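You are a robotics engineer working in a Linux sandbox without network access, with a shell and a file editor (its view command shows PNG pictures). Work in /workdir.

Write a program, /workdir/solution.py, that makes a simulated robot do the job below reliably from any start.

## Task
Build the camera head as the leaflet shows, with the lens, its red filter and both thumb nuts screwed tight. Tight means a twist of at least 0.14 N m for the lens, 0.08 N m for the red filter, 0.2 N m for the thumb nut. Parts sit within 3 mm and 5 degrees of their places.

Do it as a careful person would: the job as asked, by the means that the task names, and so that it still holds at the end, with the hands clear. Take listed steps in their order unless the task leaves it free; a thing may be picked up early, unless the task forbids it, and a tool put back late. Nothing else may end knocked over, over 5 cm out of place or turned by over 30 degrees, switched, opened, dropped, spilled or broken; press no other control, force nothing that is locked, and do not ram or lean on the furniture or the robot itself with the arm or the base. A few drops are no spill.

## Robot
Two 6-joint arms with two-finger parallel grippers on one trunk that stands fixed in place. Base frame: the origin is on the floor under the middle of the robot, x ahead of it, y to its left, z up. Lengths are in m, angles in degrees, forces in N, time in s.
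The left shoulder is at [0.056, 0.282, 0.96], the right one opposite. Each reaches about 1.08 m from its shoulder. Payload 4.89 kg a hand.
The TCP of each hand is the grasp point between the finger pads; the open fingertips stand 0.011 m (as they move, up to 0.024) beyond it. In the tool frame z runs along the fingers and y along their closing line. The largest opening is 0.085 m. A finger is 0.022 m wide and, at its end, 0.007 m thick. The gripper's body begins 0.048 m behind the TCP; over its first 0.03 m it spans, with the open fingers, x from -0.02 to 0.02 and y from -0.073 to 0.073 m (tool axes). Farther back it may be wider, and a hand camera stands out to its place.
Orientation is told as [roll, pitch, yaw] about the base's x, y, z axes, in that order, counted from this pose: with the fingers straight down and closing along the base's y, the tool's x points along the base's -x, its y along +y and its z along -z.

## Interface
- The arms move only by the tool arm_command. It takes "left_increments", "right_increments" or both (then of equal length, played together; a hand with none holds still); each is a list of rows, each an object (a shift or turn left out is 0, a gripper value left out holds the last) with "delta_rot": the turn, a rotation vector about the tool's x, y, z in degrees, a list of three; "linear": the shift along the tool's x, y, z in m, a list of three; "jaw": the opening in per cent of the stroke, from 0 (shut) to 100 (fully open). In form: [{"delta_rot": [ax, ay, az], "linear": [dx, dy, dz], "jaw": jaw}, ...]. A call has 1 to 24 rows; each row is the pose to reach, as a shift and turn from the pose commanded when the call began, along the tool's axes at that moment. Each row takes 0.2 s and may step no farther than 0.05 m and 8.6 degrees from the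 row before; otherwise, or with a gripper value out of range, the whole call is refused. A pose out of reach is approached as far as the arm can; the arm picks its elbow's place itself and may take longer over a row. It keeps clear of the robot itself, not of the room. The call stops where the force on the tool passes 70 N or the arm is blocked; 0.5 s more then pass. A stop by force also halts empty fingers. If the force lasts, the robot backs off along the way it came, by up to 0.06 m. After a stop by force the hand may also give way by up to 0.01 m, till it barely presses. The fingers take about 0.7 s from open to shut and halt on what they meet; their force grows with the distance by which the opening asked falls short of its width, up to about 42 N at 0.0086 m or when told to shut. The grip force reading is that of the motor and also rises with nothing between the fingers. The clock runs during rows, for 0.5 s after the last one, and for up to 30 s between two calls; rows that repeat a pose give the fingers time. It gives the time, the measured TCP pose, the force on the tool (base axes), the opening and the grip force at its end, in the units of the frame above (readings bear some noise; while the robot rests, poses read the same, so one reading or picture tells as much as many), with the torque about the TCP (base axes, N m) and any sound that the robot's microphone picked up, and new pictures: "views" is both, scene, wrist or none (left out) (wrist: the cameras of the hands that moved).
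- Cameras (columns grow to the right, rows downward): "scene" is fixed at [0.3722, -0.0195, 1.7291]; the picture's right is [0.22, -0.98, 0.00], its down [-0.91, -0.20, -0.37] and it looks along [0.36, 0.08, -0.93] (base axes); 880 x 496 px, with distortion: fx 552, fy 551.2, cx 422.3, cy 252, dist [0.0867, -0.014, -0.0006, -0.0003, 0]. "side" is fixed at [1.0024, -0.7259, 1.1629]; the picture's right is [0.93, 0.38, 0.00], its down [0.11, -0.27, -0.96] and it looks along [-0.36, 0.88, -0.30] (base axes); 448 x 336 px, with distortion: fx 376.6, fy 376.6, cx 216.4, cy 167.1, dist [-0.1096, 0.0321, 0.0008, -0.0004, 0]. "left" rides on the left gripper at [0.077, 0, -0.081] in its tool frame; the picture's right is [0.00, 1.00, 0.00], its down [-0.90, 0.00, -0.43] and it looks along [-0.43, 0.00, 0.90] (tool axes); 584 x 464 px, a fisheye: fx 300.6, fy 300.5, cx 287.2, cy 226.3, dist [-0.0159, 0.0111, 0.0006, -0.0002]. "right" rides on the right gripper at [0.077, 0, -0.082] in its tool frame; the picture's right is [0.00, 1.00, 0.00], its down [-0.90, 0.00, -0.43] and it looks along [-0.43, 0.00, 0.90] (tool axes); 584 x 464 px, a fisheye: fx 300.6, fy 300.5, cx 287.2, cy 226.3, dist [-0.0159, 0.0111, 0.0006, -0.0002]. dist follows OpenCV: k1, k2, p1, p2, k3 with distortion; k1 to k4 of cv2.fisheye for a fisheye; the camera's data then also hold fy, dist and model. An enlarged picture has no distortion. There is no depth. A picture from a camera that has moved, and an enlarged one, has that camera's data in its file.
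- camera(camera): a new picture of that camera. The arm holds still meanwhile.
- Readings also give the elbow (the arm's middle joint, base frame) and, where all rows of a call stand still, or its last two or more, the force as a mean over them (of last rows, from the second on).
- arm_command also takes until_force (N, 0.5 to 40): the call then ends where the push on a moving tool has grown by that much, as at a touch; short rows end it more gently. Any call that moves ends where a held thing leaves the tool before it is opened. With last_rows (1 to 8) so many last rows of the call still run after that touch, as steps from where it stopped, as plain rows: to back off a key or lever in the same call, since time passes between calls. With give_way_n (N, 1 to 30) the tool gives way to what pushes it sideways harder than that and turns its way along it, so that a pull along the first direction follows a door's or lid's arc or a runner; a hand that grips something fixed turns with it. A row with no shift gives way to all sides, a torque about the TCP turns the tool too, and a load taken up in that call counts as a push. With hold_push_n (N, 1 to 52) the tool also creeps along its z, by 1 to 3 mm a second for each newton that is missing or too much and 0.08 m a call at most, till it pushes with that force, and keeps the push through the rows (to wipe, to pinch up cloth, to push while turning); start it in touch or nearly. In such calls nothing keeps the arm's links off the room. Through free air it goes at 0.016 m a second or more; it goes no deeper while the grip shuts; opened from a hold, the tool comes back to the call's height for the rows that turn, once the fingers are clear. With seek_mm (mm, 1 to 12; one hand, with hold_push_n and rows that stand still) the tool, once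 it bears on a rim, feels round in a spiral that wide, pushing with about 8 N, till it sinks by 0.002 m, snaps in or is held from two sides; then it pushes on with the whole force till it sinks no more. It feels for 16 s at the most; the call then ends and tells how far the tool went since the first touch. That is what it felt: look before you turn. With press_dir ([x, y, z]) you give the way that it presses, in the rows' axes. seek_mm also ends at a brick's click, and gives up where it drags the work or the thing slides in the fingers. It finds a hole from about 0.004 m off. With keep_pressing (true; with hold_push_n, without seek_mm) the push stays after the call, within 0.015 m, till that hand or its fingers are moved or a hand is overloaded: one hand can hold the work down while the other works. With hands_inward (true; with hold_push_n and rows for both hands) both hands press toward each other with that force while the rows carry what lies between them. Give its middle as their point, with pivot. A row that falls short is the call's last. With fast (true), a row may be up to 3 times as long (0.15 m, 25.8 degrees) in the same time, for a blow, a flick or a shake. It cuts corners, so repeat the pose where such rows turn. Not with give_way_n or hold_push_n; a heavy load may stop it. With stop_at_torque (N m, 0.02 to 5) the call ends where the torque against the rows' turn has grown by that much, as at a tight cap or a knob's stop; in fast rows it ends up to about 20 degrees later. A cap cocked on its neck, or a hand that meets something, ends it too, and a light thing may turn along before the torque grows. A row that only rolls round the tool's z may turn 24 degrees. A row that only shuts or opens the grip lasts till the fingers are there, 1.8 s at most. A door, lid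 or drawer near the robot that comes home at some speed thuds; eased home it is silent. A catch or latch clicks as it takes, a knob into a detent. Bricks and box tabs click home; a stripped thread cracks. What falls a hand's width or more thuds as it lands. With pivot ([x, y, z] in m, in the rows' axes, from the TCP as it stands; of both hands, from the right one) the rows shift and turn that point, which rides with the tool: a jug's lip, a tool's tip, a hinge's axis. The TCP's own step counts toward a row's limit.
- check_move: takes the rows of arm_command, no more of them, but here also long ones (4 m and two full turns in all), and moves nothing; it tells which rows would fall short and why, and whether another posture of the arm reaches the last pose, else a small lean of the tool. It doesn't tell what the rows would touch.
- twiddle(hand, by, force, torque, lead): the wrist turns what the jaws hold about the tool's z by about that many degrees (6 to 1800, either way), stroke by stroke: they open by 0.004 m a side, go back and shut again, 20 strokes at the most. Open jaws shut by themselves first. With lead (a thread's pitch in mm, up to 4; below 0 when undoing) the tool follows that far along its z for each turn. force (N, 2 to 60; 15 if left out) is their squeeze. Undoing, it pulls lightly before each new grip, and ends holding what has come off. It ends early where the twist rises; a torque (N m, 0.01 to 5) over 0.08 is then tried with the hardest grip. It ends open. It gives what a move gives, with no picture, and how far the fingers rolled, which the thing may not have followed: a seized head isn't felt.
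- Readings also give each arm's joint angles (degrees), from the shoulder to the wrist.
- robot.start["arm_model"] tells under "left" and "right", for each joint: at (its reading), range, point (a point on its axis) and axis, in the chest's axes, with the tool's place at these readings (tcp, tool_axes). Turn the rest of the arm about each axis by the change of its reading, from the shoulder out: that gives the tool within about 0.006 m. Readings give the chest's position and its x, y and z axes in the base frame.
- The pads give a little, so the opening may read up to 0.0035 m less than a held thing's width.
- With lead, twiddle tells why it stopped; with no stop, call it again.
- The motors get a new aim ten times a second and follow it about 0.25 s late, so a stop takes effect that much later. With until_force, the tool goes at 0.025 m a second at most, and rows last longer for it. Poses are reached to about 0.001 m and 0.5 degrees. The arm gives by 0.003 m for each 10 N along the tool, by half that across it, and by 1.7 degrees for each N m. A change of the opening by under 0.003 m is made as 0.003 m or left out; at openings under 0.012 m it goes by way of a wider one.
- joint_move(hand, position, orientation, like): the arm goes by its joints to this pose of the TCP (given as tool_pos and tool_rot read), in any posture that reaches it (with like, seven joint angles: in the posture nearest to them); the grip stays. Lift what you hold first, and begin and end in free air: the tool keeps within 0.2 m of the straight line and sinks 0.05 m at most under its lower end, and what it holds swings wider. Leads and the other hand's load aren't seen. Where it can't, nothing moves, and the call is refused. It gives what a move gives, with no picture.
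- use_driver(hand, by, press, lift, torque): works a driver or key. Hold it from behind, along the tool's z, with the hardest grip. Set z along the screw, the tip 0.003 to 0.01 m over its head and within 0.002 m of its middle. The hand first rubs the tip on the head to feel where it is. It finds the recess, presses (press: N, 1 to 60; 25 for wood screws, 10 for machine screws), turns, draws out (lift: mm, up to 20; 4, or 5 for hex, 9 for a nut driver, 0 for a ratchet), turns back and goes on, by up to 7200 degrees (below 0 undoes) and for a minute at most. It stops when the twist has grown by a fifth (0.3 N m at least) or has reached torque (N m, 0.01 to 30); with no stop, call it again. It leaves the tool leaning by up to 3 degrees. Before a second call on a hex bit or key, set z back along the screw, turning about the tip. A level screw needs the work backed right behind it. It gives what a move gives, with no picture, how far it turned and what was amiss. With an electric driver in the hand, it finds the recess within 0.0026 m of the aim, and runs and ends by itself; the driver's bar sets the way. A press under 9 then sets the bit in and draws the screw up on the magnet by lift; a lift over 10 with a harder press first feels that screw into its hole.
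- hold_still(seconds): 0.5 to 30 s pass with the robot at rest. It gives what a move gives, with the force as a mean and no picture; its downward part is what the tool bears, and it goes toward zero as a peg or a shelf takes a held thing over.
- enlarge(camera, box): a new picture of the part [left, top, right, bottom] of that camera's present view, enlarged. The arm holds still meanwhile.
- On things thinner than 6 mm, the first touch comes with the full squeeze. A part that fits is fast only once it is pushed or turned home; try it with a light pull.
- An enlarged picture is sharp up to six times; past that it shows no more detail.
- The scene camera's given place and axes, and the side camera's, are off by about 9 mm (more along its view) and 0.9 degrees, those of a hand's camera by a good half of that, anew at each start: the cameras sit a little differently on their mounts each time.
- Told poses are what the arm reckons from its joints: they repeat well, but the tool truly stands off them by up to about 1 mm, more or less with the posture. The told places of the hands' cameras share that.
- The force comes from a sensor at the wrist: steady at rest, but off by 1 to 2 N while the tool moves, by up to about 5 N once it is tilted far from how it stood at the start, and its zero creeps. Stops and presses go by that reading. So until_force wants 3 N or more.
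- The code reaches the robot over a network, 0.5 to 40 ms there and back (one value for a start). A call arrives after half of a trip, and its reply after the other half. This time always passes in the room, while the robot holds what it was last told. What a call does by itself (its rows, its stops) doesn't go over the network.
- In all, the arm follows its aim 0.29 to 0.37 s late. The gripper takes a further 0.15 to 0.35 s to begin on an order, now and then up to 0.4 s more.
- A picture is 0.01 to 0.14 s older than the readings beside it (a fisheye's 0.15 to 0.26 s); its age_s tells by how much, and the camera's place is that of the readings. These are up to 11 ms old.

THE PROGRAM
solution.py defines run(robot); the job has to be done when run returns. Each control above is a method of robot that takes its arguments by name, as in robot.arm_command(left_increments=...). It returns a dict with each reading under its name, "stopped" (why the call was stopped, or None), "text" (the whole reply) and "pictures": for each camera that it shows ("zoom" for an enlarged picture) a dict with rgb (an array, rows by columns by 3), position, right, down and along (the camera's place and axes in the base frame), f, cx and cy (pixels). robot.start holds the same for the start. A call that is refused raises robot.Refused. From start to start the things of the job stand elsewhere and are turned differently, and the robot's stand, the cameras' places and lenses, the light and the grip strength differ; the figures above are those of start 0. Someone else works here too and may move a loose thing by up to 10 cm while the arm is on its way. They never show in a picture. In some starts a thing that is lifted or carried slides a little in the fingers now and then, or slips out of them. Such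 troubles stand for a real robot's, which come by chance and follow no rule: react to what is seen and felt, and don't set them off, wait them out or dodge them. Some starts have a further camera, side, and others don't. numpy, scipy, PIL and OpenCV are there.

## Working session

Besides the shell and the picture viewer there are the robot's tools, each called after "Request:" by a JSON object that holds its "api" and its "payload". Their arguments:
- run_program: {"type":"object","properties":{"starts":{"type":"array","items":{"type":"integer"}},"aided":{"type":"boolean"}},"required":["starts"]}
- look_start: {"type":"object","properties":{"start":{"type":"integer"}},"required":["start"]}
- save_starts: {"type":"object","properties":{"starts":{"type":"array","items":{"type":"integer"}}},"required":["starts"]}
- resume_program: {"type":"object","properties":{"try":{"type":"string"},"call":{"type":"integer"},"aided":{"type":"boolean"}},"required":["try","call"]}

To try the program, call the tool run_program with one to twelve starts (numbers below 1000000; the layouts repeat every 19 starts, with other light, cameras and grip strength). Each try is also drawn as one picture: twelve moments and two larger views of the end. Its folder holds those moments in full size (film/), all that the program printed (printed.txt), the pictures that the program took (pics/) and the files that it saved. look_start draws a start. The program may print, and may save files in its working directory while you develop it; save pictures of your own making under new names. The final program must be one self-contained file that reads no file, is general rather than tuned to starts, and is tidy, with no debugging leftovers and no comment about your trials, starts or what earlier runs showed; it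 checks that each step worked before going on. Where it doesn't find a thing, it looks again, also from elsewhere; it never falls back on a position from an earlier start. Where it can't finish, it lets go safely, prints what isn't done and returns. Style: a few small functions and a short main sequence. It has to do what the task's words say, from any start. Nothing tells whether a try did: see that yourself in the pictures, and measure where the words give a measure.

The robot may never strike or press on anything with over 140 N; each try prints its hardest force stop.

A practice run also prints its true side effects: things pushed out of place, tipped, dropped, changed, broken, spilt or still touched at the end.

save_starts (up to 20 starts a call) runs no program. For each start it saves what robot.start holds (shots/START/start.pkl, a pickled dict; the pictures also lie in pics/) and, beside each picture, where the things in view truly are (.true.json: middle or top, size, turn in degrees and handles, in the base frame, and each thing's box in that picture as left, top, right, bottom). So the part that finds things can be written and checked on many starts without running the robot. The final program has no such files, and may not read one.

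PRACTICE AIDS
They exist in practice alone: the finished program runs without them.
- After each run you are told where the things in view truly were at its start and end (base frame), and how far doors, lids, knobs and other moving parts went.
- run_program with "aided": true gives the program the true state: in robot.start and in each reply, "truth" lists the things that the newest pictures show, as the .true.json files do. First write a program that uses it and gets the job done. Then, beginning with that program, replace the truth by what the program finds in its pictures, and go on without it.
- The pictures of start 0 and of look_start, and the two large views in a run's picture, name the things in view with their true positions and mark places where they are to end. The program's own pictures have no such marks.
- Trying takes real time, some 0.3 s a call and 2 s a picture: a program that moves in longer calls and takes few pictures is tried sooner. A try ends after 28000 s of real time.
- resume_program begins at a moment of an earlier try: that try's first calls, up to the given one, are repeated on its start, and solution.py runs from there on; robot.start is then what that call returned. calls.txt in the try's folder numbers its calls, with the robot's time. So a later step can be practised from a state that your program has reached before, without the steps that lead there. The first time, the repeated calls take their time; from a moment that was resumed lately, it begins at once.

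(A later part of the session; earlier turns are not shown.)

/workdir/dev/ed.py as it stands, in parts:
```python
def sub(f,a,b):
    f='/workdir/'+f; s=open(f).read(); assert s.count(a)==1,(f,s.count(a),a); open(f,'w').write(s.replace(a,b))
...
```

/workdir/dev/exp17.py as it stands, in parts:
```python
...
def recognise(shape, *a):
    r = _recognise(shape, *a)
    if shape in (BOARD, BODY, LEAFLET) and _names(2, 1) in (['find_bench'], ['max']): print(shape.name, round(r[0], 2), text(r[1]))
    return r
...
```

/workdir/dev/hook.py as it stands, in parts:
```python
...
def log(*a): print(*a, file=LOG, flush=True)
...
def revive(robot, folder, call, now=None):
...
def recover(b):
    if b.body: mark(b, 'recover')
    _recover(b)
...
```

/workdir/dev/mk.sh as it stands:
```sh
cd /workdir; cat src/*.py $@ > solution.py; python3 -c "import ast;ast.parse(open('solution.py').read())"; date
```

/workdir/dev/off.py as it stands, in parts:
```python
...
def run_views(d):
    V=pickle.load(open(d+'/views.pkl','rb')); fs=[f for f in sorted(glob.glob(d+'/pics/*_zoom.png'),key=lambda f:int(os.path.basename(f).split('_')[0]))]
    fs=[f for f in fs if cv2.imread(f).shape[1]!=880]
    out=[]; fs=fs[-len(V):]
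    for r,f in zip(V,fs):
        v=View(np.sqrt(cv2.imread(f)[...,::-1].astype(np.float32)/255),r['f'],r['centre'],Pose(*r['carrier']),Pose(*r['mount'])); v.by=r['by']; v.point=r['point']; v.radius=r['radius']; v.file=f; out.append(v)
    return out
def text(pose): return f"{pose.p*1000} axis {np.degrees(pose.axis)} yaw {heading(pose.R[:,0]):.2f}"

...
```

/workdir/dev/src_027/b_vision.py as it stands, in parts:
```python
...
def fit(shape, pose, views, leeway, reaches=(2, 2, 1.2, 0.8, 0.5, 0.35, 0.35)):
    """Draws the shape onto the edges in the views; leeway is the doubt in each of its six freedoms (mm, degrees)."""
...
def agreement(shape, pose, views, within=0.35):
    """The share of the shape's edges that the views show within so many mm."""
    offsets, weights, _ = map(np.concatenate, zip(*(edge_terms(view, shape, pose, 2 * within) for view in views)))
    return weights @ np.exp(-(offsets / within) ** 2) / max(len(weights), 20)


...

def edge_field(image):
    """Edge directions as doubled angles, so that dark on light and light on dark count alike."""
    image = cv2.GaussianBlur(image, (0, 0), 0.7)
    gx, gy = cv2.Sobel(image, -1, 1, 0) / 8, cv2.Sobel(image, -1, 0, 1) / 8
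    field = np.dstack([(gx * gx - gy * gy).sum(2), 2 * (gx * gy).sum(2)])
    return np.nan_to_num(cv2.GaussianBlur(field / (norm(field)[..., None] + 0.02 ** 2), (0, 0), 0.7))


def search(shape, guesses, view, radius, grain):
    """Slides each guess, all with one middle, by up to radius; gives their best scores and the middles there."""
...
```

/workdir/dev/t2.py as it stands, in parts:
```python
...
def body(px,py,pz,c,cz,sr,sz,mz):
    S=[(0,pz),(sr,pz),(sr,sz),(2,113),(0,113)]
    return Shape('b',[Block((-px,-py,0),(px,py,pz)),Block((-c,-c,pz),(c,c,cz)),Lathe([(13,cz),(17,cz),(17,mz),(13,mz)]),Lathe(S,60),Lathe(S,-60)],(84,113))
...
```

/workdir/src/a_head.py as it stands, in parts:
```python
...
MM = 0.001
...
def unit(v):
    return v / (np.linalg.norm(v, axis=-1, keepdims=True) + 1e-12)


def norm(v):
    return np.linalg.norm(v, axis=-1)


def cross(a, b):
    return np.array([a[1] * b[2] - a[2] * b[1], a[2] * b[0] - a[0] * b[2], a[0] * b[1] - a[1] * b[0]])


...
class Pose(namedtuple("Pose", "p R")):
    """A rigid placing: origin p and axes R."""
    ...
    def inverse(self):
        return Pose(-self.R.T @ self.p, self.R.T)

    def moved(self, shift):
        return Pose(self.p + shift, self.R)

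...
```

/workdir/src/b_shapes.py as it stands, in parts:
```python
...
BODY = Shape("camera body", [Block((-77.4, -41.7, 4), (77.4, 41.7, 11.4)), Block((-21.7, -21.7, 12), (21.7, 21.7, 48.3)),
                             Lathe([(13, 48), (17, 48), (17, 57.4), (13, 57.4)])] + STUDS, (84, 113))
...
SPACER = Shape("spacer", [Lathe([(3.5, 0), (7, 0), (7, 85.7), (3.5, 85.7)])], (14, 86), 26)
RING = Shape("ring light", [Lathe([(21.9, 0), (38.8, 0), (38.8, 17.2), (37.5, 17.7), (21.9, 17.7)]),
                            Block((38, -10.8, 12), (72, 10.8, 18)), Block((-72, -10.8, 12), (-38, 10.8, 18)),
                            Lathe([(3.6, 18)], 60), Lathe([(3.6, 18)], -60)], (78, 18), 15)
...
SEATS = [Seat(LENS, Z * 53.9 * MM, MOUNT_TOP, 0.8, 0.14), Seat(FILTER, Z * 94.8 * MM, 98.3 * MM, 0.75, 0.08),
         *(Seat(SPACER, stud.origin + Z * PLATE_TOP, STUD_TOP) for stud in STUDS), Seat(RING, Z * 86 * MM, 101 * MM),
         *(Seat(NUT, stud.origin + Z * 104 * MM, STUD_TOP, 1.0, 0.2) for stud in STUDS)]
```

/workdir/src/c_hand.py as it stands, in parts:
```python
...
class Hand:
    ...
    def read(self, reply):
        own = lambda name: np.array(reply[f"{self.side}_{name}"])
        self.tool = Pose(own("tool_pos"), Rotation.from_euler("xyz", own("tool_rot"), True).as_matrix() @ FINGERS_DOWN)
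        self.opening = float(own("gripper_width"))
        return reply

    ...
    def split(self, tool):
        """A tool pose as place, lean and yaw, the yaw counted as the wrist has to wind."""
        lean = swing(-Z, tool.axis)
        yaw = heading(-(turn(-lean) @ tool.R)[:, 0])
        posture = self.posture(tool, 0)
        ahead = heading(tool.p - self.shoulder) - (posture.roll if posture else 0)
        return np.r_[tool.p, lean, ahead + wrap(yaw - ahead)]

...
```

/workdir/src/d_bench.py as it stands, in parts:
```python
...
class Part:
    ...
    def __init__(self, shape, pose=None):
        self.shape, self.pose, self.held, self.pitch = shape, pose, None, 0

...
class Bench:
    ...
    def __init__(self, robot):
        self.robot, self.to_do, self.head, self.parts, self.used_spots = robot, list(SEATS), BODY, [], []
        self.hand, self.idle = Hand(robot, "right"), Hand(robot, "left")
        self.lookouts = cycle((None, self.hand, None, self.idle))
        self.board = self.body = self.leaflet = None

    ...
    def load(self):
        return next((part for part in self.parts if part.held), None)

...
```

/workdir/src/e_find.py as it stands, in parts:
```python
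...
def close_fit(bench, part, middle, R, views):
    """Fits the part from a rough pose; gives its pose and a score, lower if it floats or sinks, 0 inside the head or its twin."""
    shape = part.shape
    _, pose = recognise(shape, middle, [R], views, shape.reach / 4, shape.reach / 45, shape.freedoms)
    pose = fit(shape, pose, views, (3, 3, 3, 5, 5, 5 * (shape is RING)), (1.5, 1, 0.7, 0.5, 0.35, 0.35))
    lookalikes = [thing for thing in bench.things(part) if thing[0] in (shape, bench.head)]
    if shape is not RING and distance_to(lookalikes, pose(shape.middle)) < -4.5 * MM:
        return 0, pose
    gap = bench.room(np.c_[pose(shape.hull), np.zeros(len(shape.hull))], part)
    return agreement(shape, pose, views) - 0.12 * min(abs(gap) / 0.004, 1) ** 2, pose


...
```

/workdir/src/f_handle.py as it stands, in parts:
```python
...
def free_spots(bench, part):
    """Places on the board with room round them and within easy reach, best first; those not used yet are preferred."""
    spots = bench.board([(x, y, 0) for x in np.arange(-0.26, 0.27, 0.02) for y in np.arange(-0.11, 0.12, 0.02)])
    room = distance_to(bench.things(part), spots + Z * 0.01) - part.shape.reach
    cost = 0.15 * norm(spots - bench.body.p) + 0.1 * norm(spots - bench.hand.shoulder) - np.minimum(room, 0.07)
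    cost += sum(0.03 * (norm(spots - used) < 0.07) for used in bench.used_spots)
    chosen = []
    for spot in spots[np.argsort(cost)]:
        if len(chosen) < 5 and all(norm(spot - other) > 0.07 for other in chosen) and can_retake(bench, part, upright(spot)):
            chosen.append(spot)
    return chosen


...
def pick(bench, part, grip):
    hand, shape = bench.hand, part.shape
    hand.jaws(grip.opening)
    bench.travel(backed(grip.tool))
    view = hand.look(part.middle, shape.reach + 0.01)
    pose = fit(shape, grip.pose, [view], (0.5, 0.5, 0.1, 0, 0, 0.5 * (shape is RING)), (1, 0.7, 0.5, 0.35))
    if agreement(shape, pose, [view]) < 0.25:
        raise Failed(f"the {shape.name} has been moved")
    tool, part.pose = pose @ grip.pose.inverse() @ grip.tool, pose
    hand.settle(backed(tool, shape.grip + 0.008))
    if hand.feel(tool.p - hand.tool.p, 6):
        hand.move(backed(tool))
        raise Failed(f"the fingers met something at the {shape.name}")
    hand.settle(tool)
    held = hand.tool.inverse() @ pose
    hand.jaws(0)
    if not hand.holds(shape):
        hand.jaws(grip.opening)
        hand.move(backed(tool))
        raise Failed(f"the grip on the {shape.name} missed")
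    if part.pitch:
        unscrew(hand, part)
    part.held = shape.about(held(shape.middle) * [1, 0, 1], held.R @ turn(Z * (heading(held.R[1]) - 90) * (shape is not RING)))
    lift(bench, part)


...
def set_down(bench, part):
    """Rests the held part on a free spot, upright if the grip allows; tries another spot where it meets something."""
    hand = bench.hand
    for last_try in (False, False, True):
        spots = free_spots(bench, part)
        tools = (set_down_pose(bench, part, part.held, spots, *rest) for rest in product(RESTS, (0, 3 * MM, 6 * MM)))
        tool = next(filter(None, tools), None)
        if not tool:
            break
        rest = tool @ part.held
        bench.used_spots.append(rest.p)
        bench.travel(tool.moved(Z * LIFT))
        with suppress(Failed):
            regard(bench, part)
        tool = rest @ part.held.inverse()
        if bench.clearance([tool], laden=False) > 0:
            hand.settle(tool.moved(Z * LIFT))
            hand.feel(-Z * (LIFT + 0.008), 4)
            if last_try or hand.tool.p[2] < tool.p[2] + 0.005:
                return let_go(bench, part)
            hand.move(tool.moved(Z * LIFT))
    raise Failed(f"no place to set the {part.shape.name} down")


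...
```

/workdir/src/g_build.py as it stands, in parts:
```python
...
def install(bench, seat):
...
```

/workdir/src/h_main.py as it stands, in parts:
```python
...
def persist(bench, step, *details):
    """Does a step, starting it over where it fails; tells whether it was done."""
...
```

View /workdir/dev/v.png

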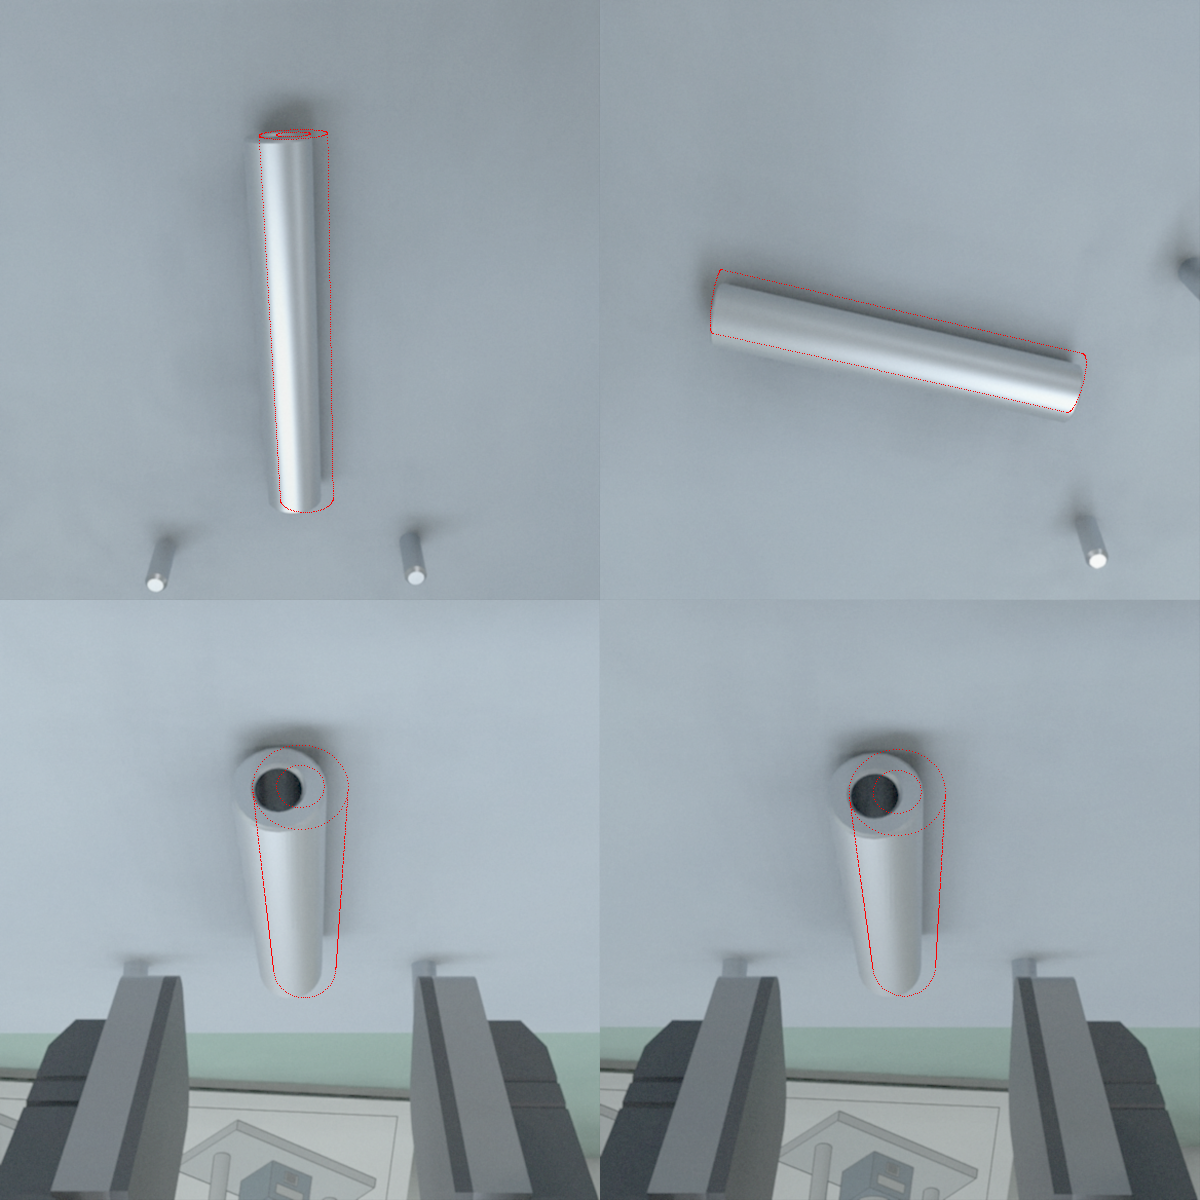

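```bash
cd /workdir; cat > dev/t32.py <<'E'
exec(open('/workdir/dev/off.py').read())
d='/workdir/runs/040_start113'
V=run_views(d); ST=pickle.load(open(d+'/states.pkl','rb'))
st=ST[283]; pose=[Pose(*p[1]) for p in st['parts'] if p[0]=='spacer'][0]
side=unit(cross(pose.axis,Z))
for k in range(-5,6):
    g=pose.moved(side*k*MM)
    p2=fit(SPACER,g,[V[87],V[88]],(3,3,3,5,5,0),(1.5, 1, 0.7, 0.5, 0.35, 0.35))
    p3=fit(SPACER,g,[V[87],V[88]],(3,3,3,5,5,0),(0.7, 0.5, 0.35, 0.35))
    p1=fit(SPACER,g,[V[89]],(0.5,0.5,0.1,0,0,0),(1, 0.7, 0.5, 0.35))
    print(k,'two: %.2f'%agreement(SPACER,p2,[V[87],V[88]]),p2(SPACER.middle)*1000,'%.2f'%agreement(SPACER,p3,[V[87],V[88]]),p3(SPACER.middle)*1000,' one: %.2f'%agreement(SPACER,p1,[V[89]]),p1(SPACER.middle)*1000)
for grain in (.3,.5,1):
    s,p=recognise(SPACER,pose(SPACER.middle),[pose.R],[V[89]],0.006,grain*MM); print(grain,s,p(SPACER.middle)*1000)
    s,p=recognise(SPACER,pose(SPACER.middle),[pose.R],[V[87],V[88]],0.006,grain*MM,SPACER.freedoms); print(grain,'two',s,p(SPACER.middle)*1000)
E
python3 dev/t32.py
```

```text
-5 two: 0.35 [607.28 186.65 758.68] 0.34 [607.13 186.55 758.56]  one: 0.17 [607.05 186.57 757.26]
-4 two: 0.34 [607.29 186.46 758.78] 0.34 [607.31 186.41 758.62]  one: 0.20 [607.42 186.22 757.11]
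-3 two: 0.34 [607.31 186.42 758.78] 0.15 [608.38 185.53 756.97]  one: 0.12 [608.39 185.32 757.3 ]
-2 two: 0.44 [610.52 183.5  757.74] 0.14 [609.53 184.56 756.92]  one: 0.12 [609.28 184.49 757.26]
-1 two: 0.47 [610.66 183.58 757.89] 0.45 [610.48 183.51 758.06]  one: 0.18 [610.13 183.71 757.43]
0 two: 0.48 [610.83 183.45 757.43] 0.48 [610.82 183.45 757.44]  one: 0.21 [610.89 182.99 757.26]
1 two: 0.39 [611.47 183.   757.5 ] 0.33 [611.56 182.59 757.34]  one: 0.28 [611.51 182.41 757.3 ]
2 two: 0.56 [613.44 181.43 756.05] 0.35 [612.35 181.93 756.07]  one: 0.35 [612.15 181.83 757.22]
3 two: 0.56 [613.23 181.21 756.1 ] 0.56 [613.23 181.21 756.1 ]  one: 0.67 [613.01 181.06 757.74]
4 two: 0.56 [613.23 181.21 756.1 ] 0.56 [613.23 181.21 756.1 ]  one: 0.67 [613.01 181.06 757.74]
5 two: 0.33 [614.85 179.2  759.03] 0.26 [615.09 179.51 756.97]  one: 0.13 [614.36 179.75 757.35]
0.3 0.60323316 [613.67 181.69 757.27]
0.3 two 0.5479613 [611.35 182.97 758.04]
0.5 0.59805644 [613.67 181.69 757.27]
0.5 two 0.6249413 [611.68 183.19 757.26]
1 0.54404604 [613.67 182.19 757.27]
1 two 0.65070283 [611.67 183.19 757.27]
```

View /workdir/runs/040_start115/film.png

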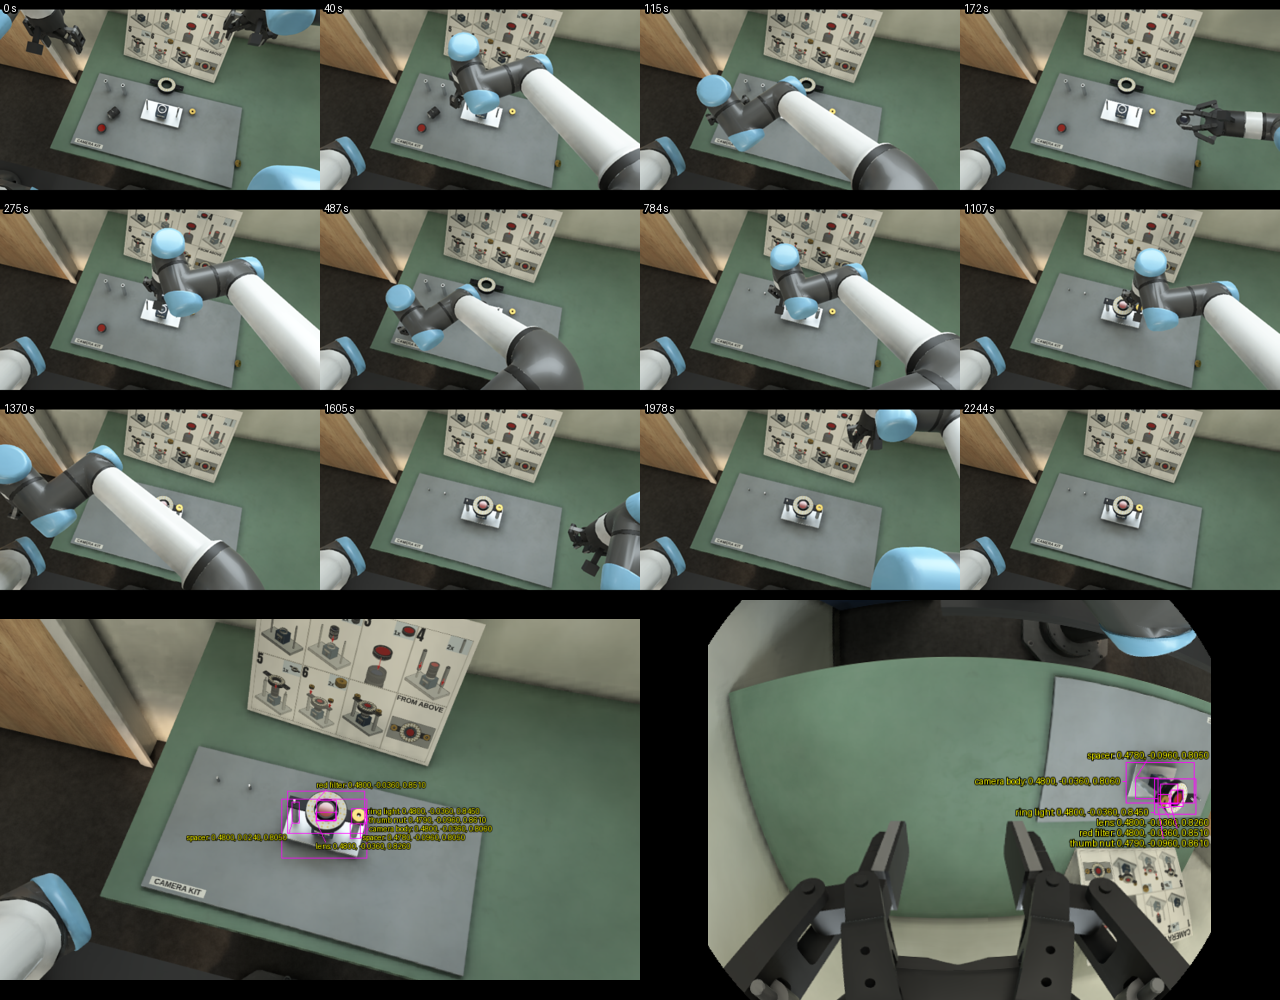

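```bash
cd /workdir; cat > dev/t33.py <<'E'
exec(open('/workdir/dev/off.py').read())
d='/workdir/runs/040_start115'
ST=pickle.load(open(d+'/states.pkl','rb')); st=ST[437]
board=Pose(*st['board']); print(text(board), text(Pose(*st['body'])))
for p in ([364.6,-360.6,817.3],[341.7,-161.1,910.4],[336.2,-105.4,910.6]): print(board.inverse()(np.array(p)*MM)*1000)
E
python3 dev/t33.py; cat dev/t10.py; cat dev/t22.py
```

```text
[435.64 -32.84 750.41] axis [ 0.   0.  57.3] yaw -90.86 [479.73 -35.02 750.05] axis [ 0.   0.  57.3] yaw -90.89
[328.79 -66.09  66.89]
[129.66 -92.   159.99]
[ 74.05 -98.34 160.19]
exec(open('/workdir/dev/off.py').read())
SS={LENS:[(0,53.9)],FILTER:[(0,94.8)],SPACER:[(60,12),(-60,12)],RING:[(0,86)],NUT:[(60,104),(-60,104)]}
for s in map(int,sys.argv[1:]) if sys.argv[1:] else range(19):
    b=true_bench(s); t0=time.time(); out=[]; h=b.hand
    for (_,stud),y in zip(MARKS,((0,20,-20),(180,160,200))): t=b.above(stud+Z*.04,y); b.travel(t); out.append('%d/%d'%(angle(t.axis,-Z),h.posture(t).roll))
    for shape in (LENS,FILTER,SPACER,RING,NUT):
        for part,(x,z) in zip([p for p in b.parts if p.shape is shape],SS[shape]):
            o=shape.name.split()[-1][:4]+'(%d)'%angle(part.pose.axis,Z)
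            if shape is SPACER and part.pose.axis[2]<0: pass
            try:
              for k in range(4):
                for t in b.stations(part.middle,.2,2,20): b.travel(t)
                g=choose_grip(b,part); h.opening=g.opening; b.travel(backed(g.tool)); held=g.tool.inverse()@g.pose
                o+=' [lean%d t%d r%d g%d a%d]'%(angle(g.tool.axis,-Z),angle(held.axis,-Z),h.posture(g.tool).roll,(g.opening-shape.width)*1000+.5,round(held(Z*(shape.height-shape.grip/2))[0]*1000)) if not(g.straight and angle(g.tool.axis,-Z)<1 and g.opening>min(.084,shape.width+.013)) else ''
                part.held=held; h.tool=g.tool.moved(Z*LIFT); h.opening=shape.width
                if g.straight: break
                t=sdp(b,part,held); b.travel(t.moved(Z*LIFT)); b.used_spots.append((t@held).p); part.pose=(t@held).moved(-Z*b.drop); part.held=None; h.tool=backed(t); h.opening=min(.085,shape.width+.014)
                o+='>(%d,%d)r%d'%(*(b.board.inverse()(part.pose.p)[:2]*100),h.posture(t).roll)
              seat=b.body@upright((x*MM,0,z*MM))
              tools=[seat@upright((0,0,0),yaw)@part.held.inverse() for yaw in range(0,360,180 if shape is RING else 15)]
              ok=[t for t in tools if b.clearance([t,t.moved(Z*(max(.113-z*MM,0)+.025))],min(.085,shape.width+.01),laden=False)>.002]
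              S=[q for q in SEATS if q.shape is shape and abs(q.place[0]-x*MM)<.001][0]; t=in_line(b,part,S,HOVER,(90,-90)); b.travel(t); t=in_line(b,part,S,S.entry+.004,(0,180) if shape is RING else (90,-90)); t=t.moved(Z*(S.place[2]-S.entry-.004)); o+=' r%d c%.1f'%(h.posture(t).roll,1000*b.clearance([t],min(.085,shape.width+.014),laden=False)); ok=[t]
              t=min(ok,key=lambda t:abs(h.posture(t).roll)); part.pose=t@part.held; part.held=None; h.tool=backed(t); h.opening=min(.085,shape.width+.014)
              b.travel(b.above(np.array([x*MM,0,HOVER+.03]))); b.head=b.head.joined(shape,S.place); b.parts.remove(part)
            except (Failed,ValueError,AttributeError) as e: o+=' FAIL '+str(e); part.held=None
            out.append(o)
    print(s,'%.0fs cpu %.0f'%(b.rows*.2,time.time()-t0),' | '.join(out),flush=True)
exec(open('/workdir/dev/off.py').read())
rng=np.random.default_rng(int(sys.argv[3])); u=rng.uniform; shape=SH[sys.argv[1]]
for k in range(int(sys.argv[2])):
    L=int(rng.integers(19)); b=true_bench(L); part=[p for p in b.parts if p.shape is shape][0]
    b.parts=[p for p in b.parts if p.shape not in (LENS,FILTER)]
    while 1:
        yaw=u(0,360); R=turn(Z*yaw)@turn(X*90); q=[u(-.3,-.1),u(0,.15),0]; c=b.board(q)
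        pose=shape.about(c,R); pose=pose.moved(Z*(.75-pose(shape.hull)[:,2].min()))
        if distance_to(b.things(part),pose(np.linspace([0,0,0],[0,0,.086],20))).min()>.007: part.pose=pose; break
    o=[]; t0=time.time()
    for flip in (0,):
        part.pose=shape.about(c*[1,1,0]+Z*pose(shape.middle)[2],R@turn(X*flip))
        try:
            g=choose_grip(b,part); held=g.tool.inverse()@g.pose; o.append('%d'%np.degrees(np.arctan2(held.axis[0],-held.axis[2])))
        except Failed:
            pickle.dump((L,tuple(part.pose)),open('/tmp/fail_%s_%d.pkl'%(sys.argv[3],k),'wb'))
            b.parts=[p for p in b.parts if p.shape is not SPACER or p is part]
            try: choose_grip(b,part); os.remove('/tmp/fail_%s_%d.pkl'%(sys.argv[3],k)); o.append('TWIN'); continue
            except Failed: pass
            o.append('FAIL n=%d'%len(list(grip_options(b,part))))
        if shape is not SPACER: break
    print(L,np.round(q,2),'dist %.2f'%norm((c-b.hand.shoulder)[:2]),'rel yaw %d'%wrap(heading(pose.axis)-heading(c-b.hand.shoulder)),o,'%.0fs'%(time.time()-t0),flush=True)
```

```bash
cd /workdir; python3 - <<'E'
import glob,re
for f in sorted(glob.glob('runs/*/log.txt')):
    L=open(f).read().split('\n'); last=None; nm=None; pz=None
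    for i,l in enumerate(L):
        if l.strip().startswith('measure'): nm=l.split()[1]+l.split()[2]; mid=l[l.index('['):l.index(']')+1] if '[' in l else ''
        if 'jaws<pick' in l: pz=re.search(r' p\[(.*?)\]',l).group(1)
        if 'left the tool' in l and l.startswith('#'):
            p=re.search(r' p\[(.*?)\]',l).group(1); a=[float(x) for x in pz.split()]; b=[float(x) for x in p.split()]
            nxt=next((m for m in L[i:] if m.strip().startswith('measure') and 'True' in m),'')
            print(f.split('/')[1],nm[:10],l.split()[2][:26],'rise %.0f dist %.0f'%(b[2]-a[2],((b[0]-a[0])**2+(b[1]-a[1])**2)**.5), 'at',[round(x) for x in b[:2]],'->',nxt.strip()[8:70])
E
```

```text
010_start12 lensTrue move<lift<pick rise 39 dist 0 at [500, 2] -> 
020_start12 ringlight travel<present<install rise 105 dist 8 at [813, -319] -> ring light True [ 815.97 -326.79  758.47] tilt 0.0 [([0.817, -
020_start12 thumbnut move<lift<pick rise 41 dist 0 at [723, -210] -> thumb nut True [ 723.32 -210.18  756.67] tilt 0.0 [([0.751, -0
023_start63 ringlight travel<present<install rise 133 dist 1 at [550, -615] -> ring light True [ 549.19 -614.73  758.35] tilt 0.0 []
027_start59 lensTrue move<lift<pick rise 44 dist 0 at [665, 68] -> lens True [655.52  81.62 774.88] tilt 35.7 []
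027_start59 thumbnut move<lift<pick rise 44 dist 0 at [676, -122] -> thumb nut True [ 675.07 -112.18  758.51] tilt 0.0 []
040_start106 spacerTrue travel<present<install rise 166 dist 111 at [624, 32] -> spacer True [586.41  86.57 794.11] tilt 0.0 []
040_start107 thumbnut travel<present<install rise 131 dist 1 at [760, -167] -> thumb nut True [ 759.21 -168.66  757.4 ] tilt 0.0 []
040_start113 spacerTrue travel<present<install rise 130 dist 101 at [688, 163] -> spacer True [610.56 183.38 756.95] tilt 89.2 []
040_start115 lensTrue move<lift<pick rise 44 dist 0 at [443, -252] -> lens True [ 442.17 -222.29  772.65] tilt 0.0 []
040_start115 thumbnut travel<set_down<fetch rise 139 dist 257 at [336, -105] -> 
040_start116 lensTrue move<lift<pick rise 44 dist 0 at [665, -108] -> lens True [ 664.79 -105.87  771.83] tilt 0.0 []
040_start116 ringlight travel<present<install rise 142 dist 0 at [774, -234] -> ring light True [ 773.41 -234.03  758.88] tilt 0.0 []
```

```bash
cd /workdir; cp -r src dev/src_040; cat dev/ed.py; python3 - <<'E'
exec(open('dev/ed.py').read())
sub('src/b_vision.py','''def edge_field(image):''','''def refit(shape, pose, views, leeway, reaches):
    """Fits from the pose and, as highlights run along the shiny spacer, from beside it too; gives agreement and pose."""
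    aside = unit(cross(pose.axis, Z)) * 2.5 * MM
    fits = [fit(shape, pose.moved(aside * side), views, leeway, reaches) for side in ((0, 1, -1) if shape is SPACER else (0,))]
    return max(((agreement(shape, pose, views), pose) for pose in fits), key=lambda entry: entry[0])


def edge_field(image):''')
sub('src/e_find.py','''    pose = fit(shape, pose, views, (3, 3, 3, 5, 5, 5 * (shape is RING)), (1.5, 1, 0.7, 0.5, 0.35, 0.35))
''','''    score, pose = refit(shape, pose, views, (3, 3, 3, 5, 5, 5 * (shape is RING)), (1.5, 1, 0.7, 0.5, 0.35, 0.35))
''')
sub('src/e_find.py','return agreement(shape, pose, views) - 0.12 *','return score - 0.12 *')
sub('src/f_handle.py','''    pose = fit(shape, grip.pose, [view], (0.5, 0.5, 0.1, 0, 0, 0.5 * (shape is RING)), (1, 0.7, 0.5, 0.35))
    if agreement(shape, pose, [view]) < 0.25:
''','''    score, pose = refit(shape, grip.pose, [view], (0.5, 0.5, 0.1, 0, 0, 0.5 * (shape is RING)), (1, 0.7, 0.5, 0.35))
    if score < 0.25:
''')
sub('src/f_handle.py','''    """Places on the board with room round them and within easy reach, best first; those not used yet are preferred."""''',
'''    """Places on the board with room round them, in easy reach and on the part's way, best first; untried ones are preferred."""''')
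sub('src/f_handle.py','''    cost = 0.15 * norm(spots - bench.body.p) + 0.1 * norm(spots - bench.hand.shoulder) - np.minimum(room, 0.07)
    cost += sum(0.03 * (norm(spots - used) < 0.07) for used in bench.used_spots)
''','''    cost = 0.15 * norm(spots - bench.body.p) + 0.1 * norm(spots - bench.hand.shoulder) + 0.1 * norm(spots - part.middle)
    cost += sum(0.03 * (norm(spots - used) < 0.07) for used in part.used_spots) - np.minimum(room, 0.07)
''')
sub('src/f_handle.py','bench.used_spots.append','part.used_spots.append')
sub('src/d_bench.py','self.shape, self.pose, self.held, self.pitch = shape, pose, None, 0','self.shape, self.pose, self.held, self.pitch, self.used_spots = shape, pose, None, 0, []')
sub('src/d_bench.py','self.robot, self.to_do, self.head, self.parts, self.used_spots = robot, list(SEATS), BODY, [], []','self.robot, self.to_do, self.head, self.parts = robot, list(SEATS), BODY, []')
E
grep -n used_spots src/*.py dev/t*.py | cut -c1-150; sed -i 's/b\.used_spots/part.used_spots/' dev/t10.py dev/t20.py; cat dev/exp19.py
```

```text
def sub(f,a,b):
    f='/workdir/'+f; s=open(f).read(); assert s.count(a)==1,(f,s.count(a),a); open(f,'w').write(s.replace(a,b))
def between(f,a,b,new):
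    f='/workdir/'+f; s=open(f).read(); i=s.index(a); j=s.index(b,i+1) if b else len(s); open(f,'w').write(s[:i]+new+s[j:])
src/d_bench.py:13:        self.shape, self.pose, self.held, self.pitch, self.used_spots = shape, pose, None, 0, []
src/f_handle.py:33:    cost += sum(0.03 * (norm(spots - used) < 0.07) for used in part.used_spots) - np.minimum(room, 0.07)
src/f_handle.py:169:        part.used_spots.append(rest.p)
dev/t10.py:17:                t=sdp(b,part,held); b.travel(t.moved(Z*LIFT)); b.used_spots.append((t@held).p); part.pose=(t@held).moved(-Z*b.drop); par
dev/t17.py:35:                t=sdp(b,part,held); b.travel(t.moved(Z*LIFT)); b.used_spots.append((t@held).p); part.pose=(t@held).moved(-Z*b.drop); par
dev/t20.py:23:                t=sdp(b,part,part.held); part.pose=(t@part.held).moved(-Z*b.drop); o+='d%d '%(b.drop*1000) if b.drop else ''; b.used_spo


def run(robot):
    b, done = revive(robot, '035_start101', 287, 292)
    part = b.load
    print('believed', text(b.hand.tool @ part.held))
    regard(b, part)
    print('seen', text(b.hand.tool @ part.held), _truth(b, 'ring light'), _truth(b, 'camera body'))
```

```bash
cd /workdir; cat > dev/exp22.py <<'E'


def run(robot):
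    b, done = revive(robot, '040_start113', 256)
    while b.to_do[0].shape is SPACER:
        def step(b, seat):
            if b.load: recover(b)
            install(b, seat)
        if not persist(b, step, b.to_do[0]): break
        b.to_do.pop(0)
E
bash dev/mk.sh dev/hook.py dev/exp22.py; sed -n 250,260p runs/040_start113/calls.txt | cut -c1-160; (timeout 550 python3 dev/t10.py > /tmp/t10.out 2>&1 &) ; sleep 1
```

```text
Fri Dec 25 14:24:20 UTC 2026
250 677.6 s arm_command
251 679.1 s arm_command
252 680.6 s arm_command
253 682.0 s arm_command
254 683.3 s arm_command
255 685.5 s arm_command
256 687.7 s arm_command
257 689.3 s hold_still
258 691.0 s arm_command
259 692.6 s arm_command
260 694.7 s arm_command
```

Request:
{"api": "resume_program", "payload": {"try": "040_start113", "call": 256}}

```text
start 113: the program ran to its end; ended at 936 s after 108 calls; force stops 0; side effects: none; picture: runs/041_start113/film.png
truly, at the start (base frame, m): camera body middle [0.778, 0.052, 0.806], turned -43.0 degrees; ring light middle [0.909, -0.156, 0.759], turned -23.0 degrees; spacer middle [0.683, 0.2, 0.793], turned -43.0 degrees; spacer middle [0.632, 0.248, 0.793], turned -43.0 degrees; lens middle [0.571, 0.02, 0.768], turned 1.0 degrees; red filter middle [0.475, 0.129, 0.756], turned 18.0 degrees; thumb nut middle [0.744, -0.172, 0.757], turned 167.0 degrees; thumb nut middle [0.628, -0.013, 0.757], turned -160.0 degrees; camera kit board middle [0.747, 0.019, 0.754], turned -43.0 degrees
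truly, at the end (base frame, m): camera body middle [0.777, 0.051, 0.806], turned -44.0 degrees; ring light middle [0.909, -0.156, 0.759], turned -23.0 degrees; spacer middle [0.82, 0.009, 0.805], turned -36.0 degrees; spacer middle [0.733, 0.092, 0.805], turned -88.0 degrees; lens middle [0.777, 0.051, 0.826], turned 8.0 degrees; red filter middle [0.777, 0.051, 0.851], turned 27.0 degrees; thumb nut middle [0.744, -0.172, 0.757], turned 167.0 degrees; thumb nut middle [0.628, -0.013, 0.757], turned -160.0 degrees; camera kit board middle [0.747, 0.019, 0.754], turned -43.0 degrees; leaflet middle [0.952, 0.286, 0.873], turned -57.0 degrees
done spacer 933.1
```

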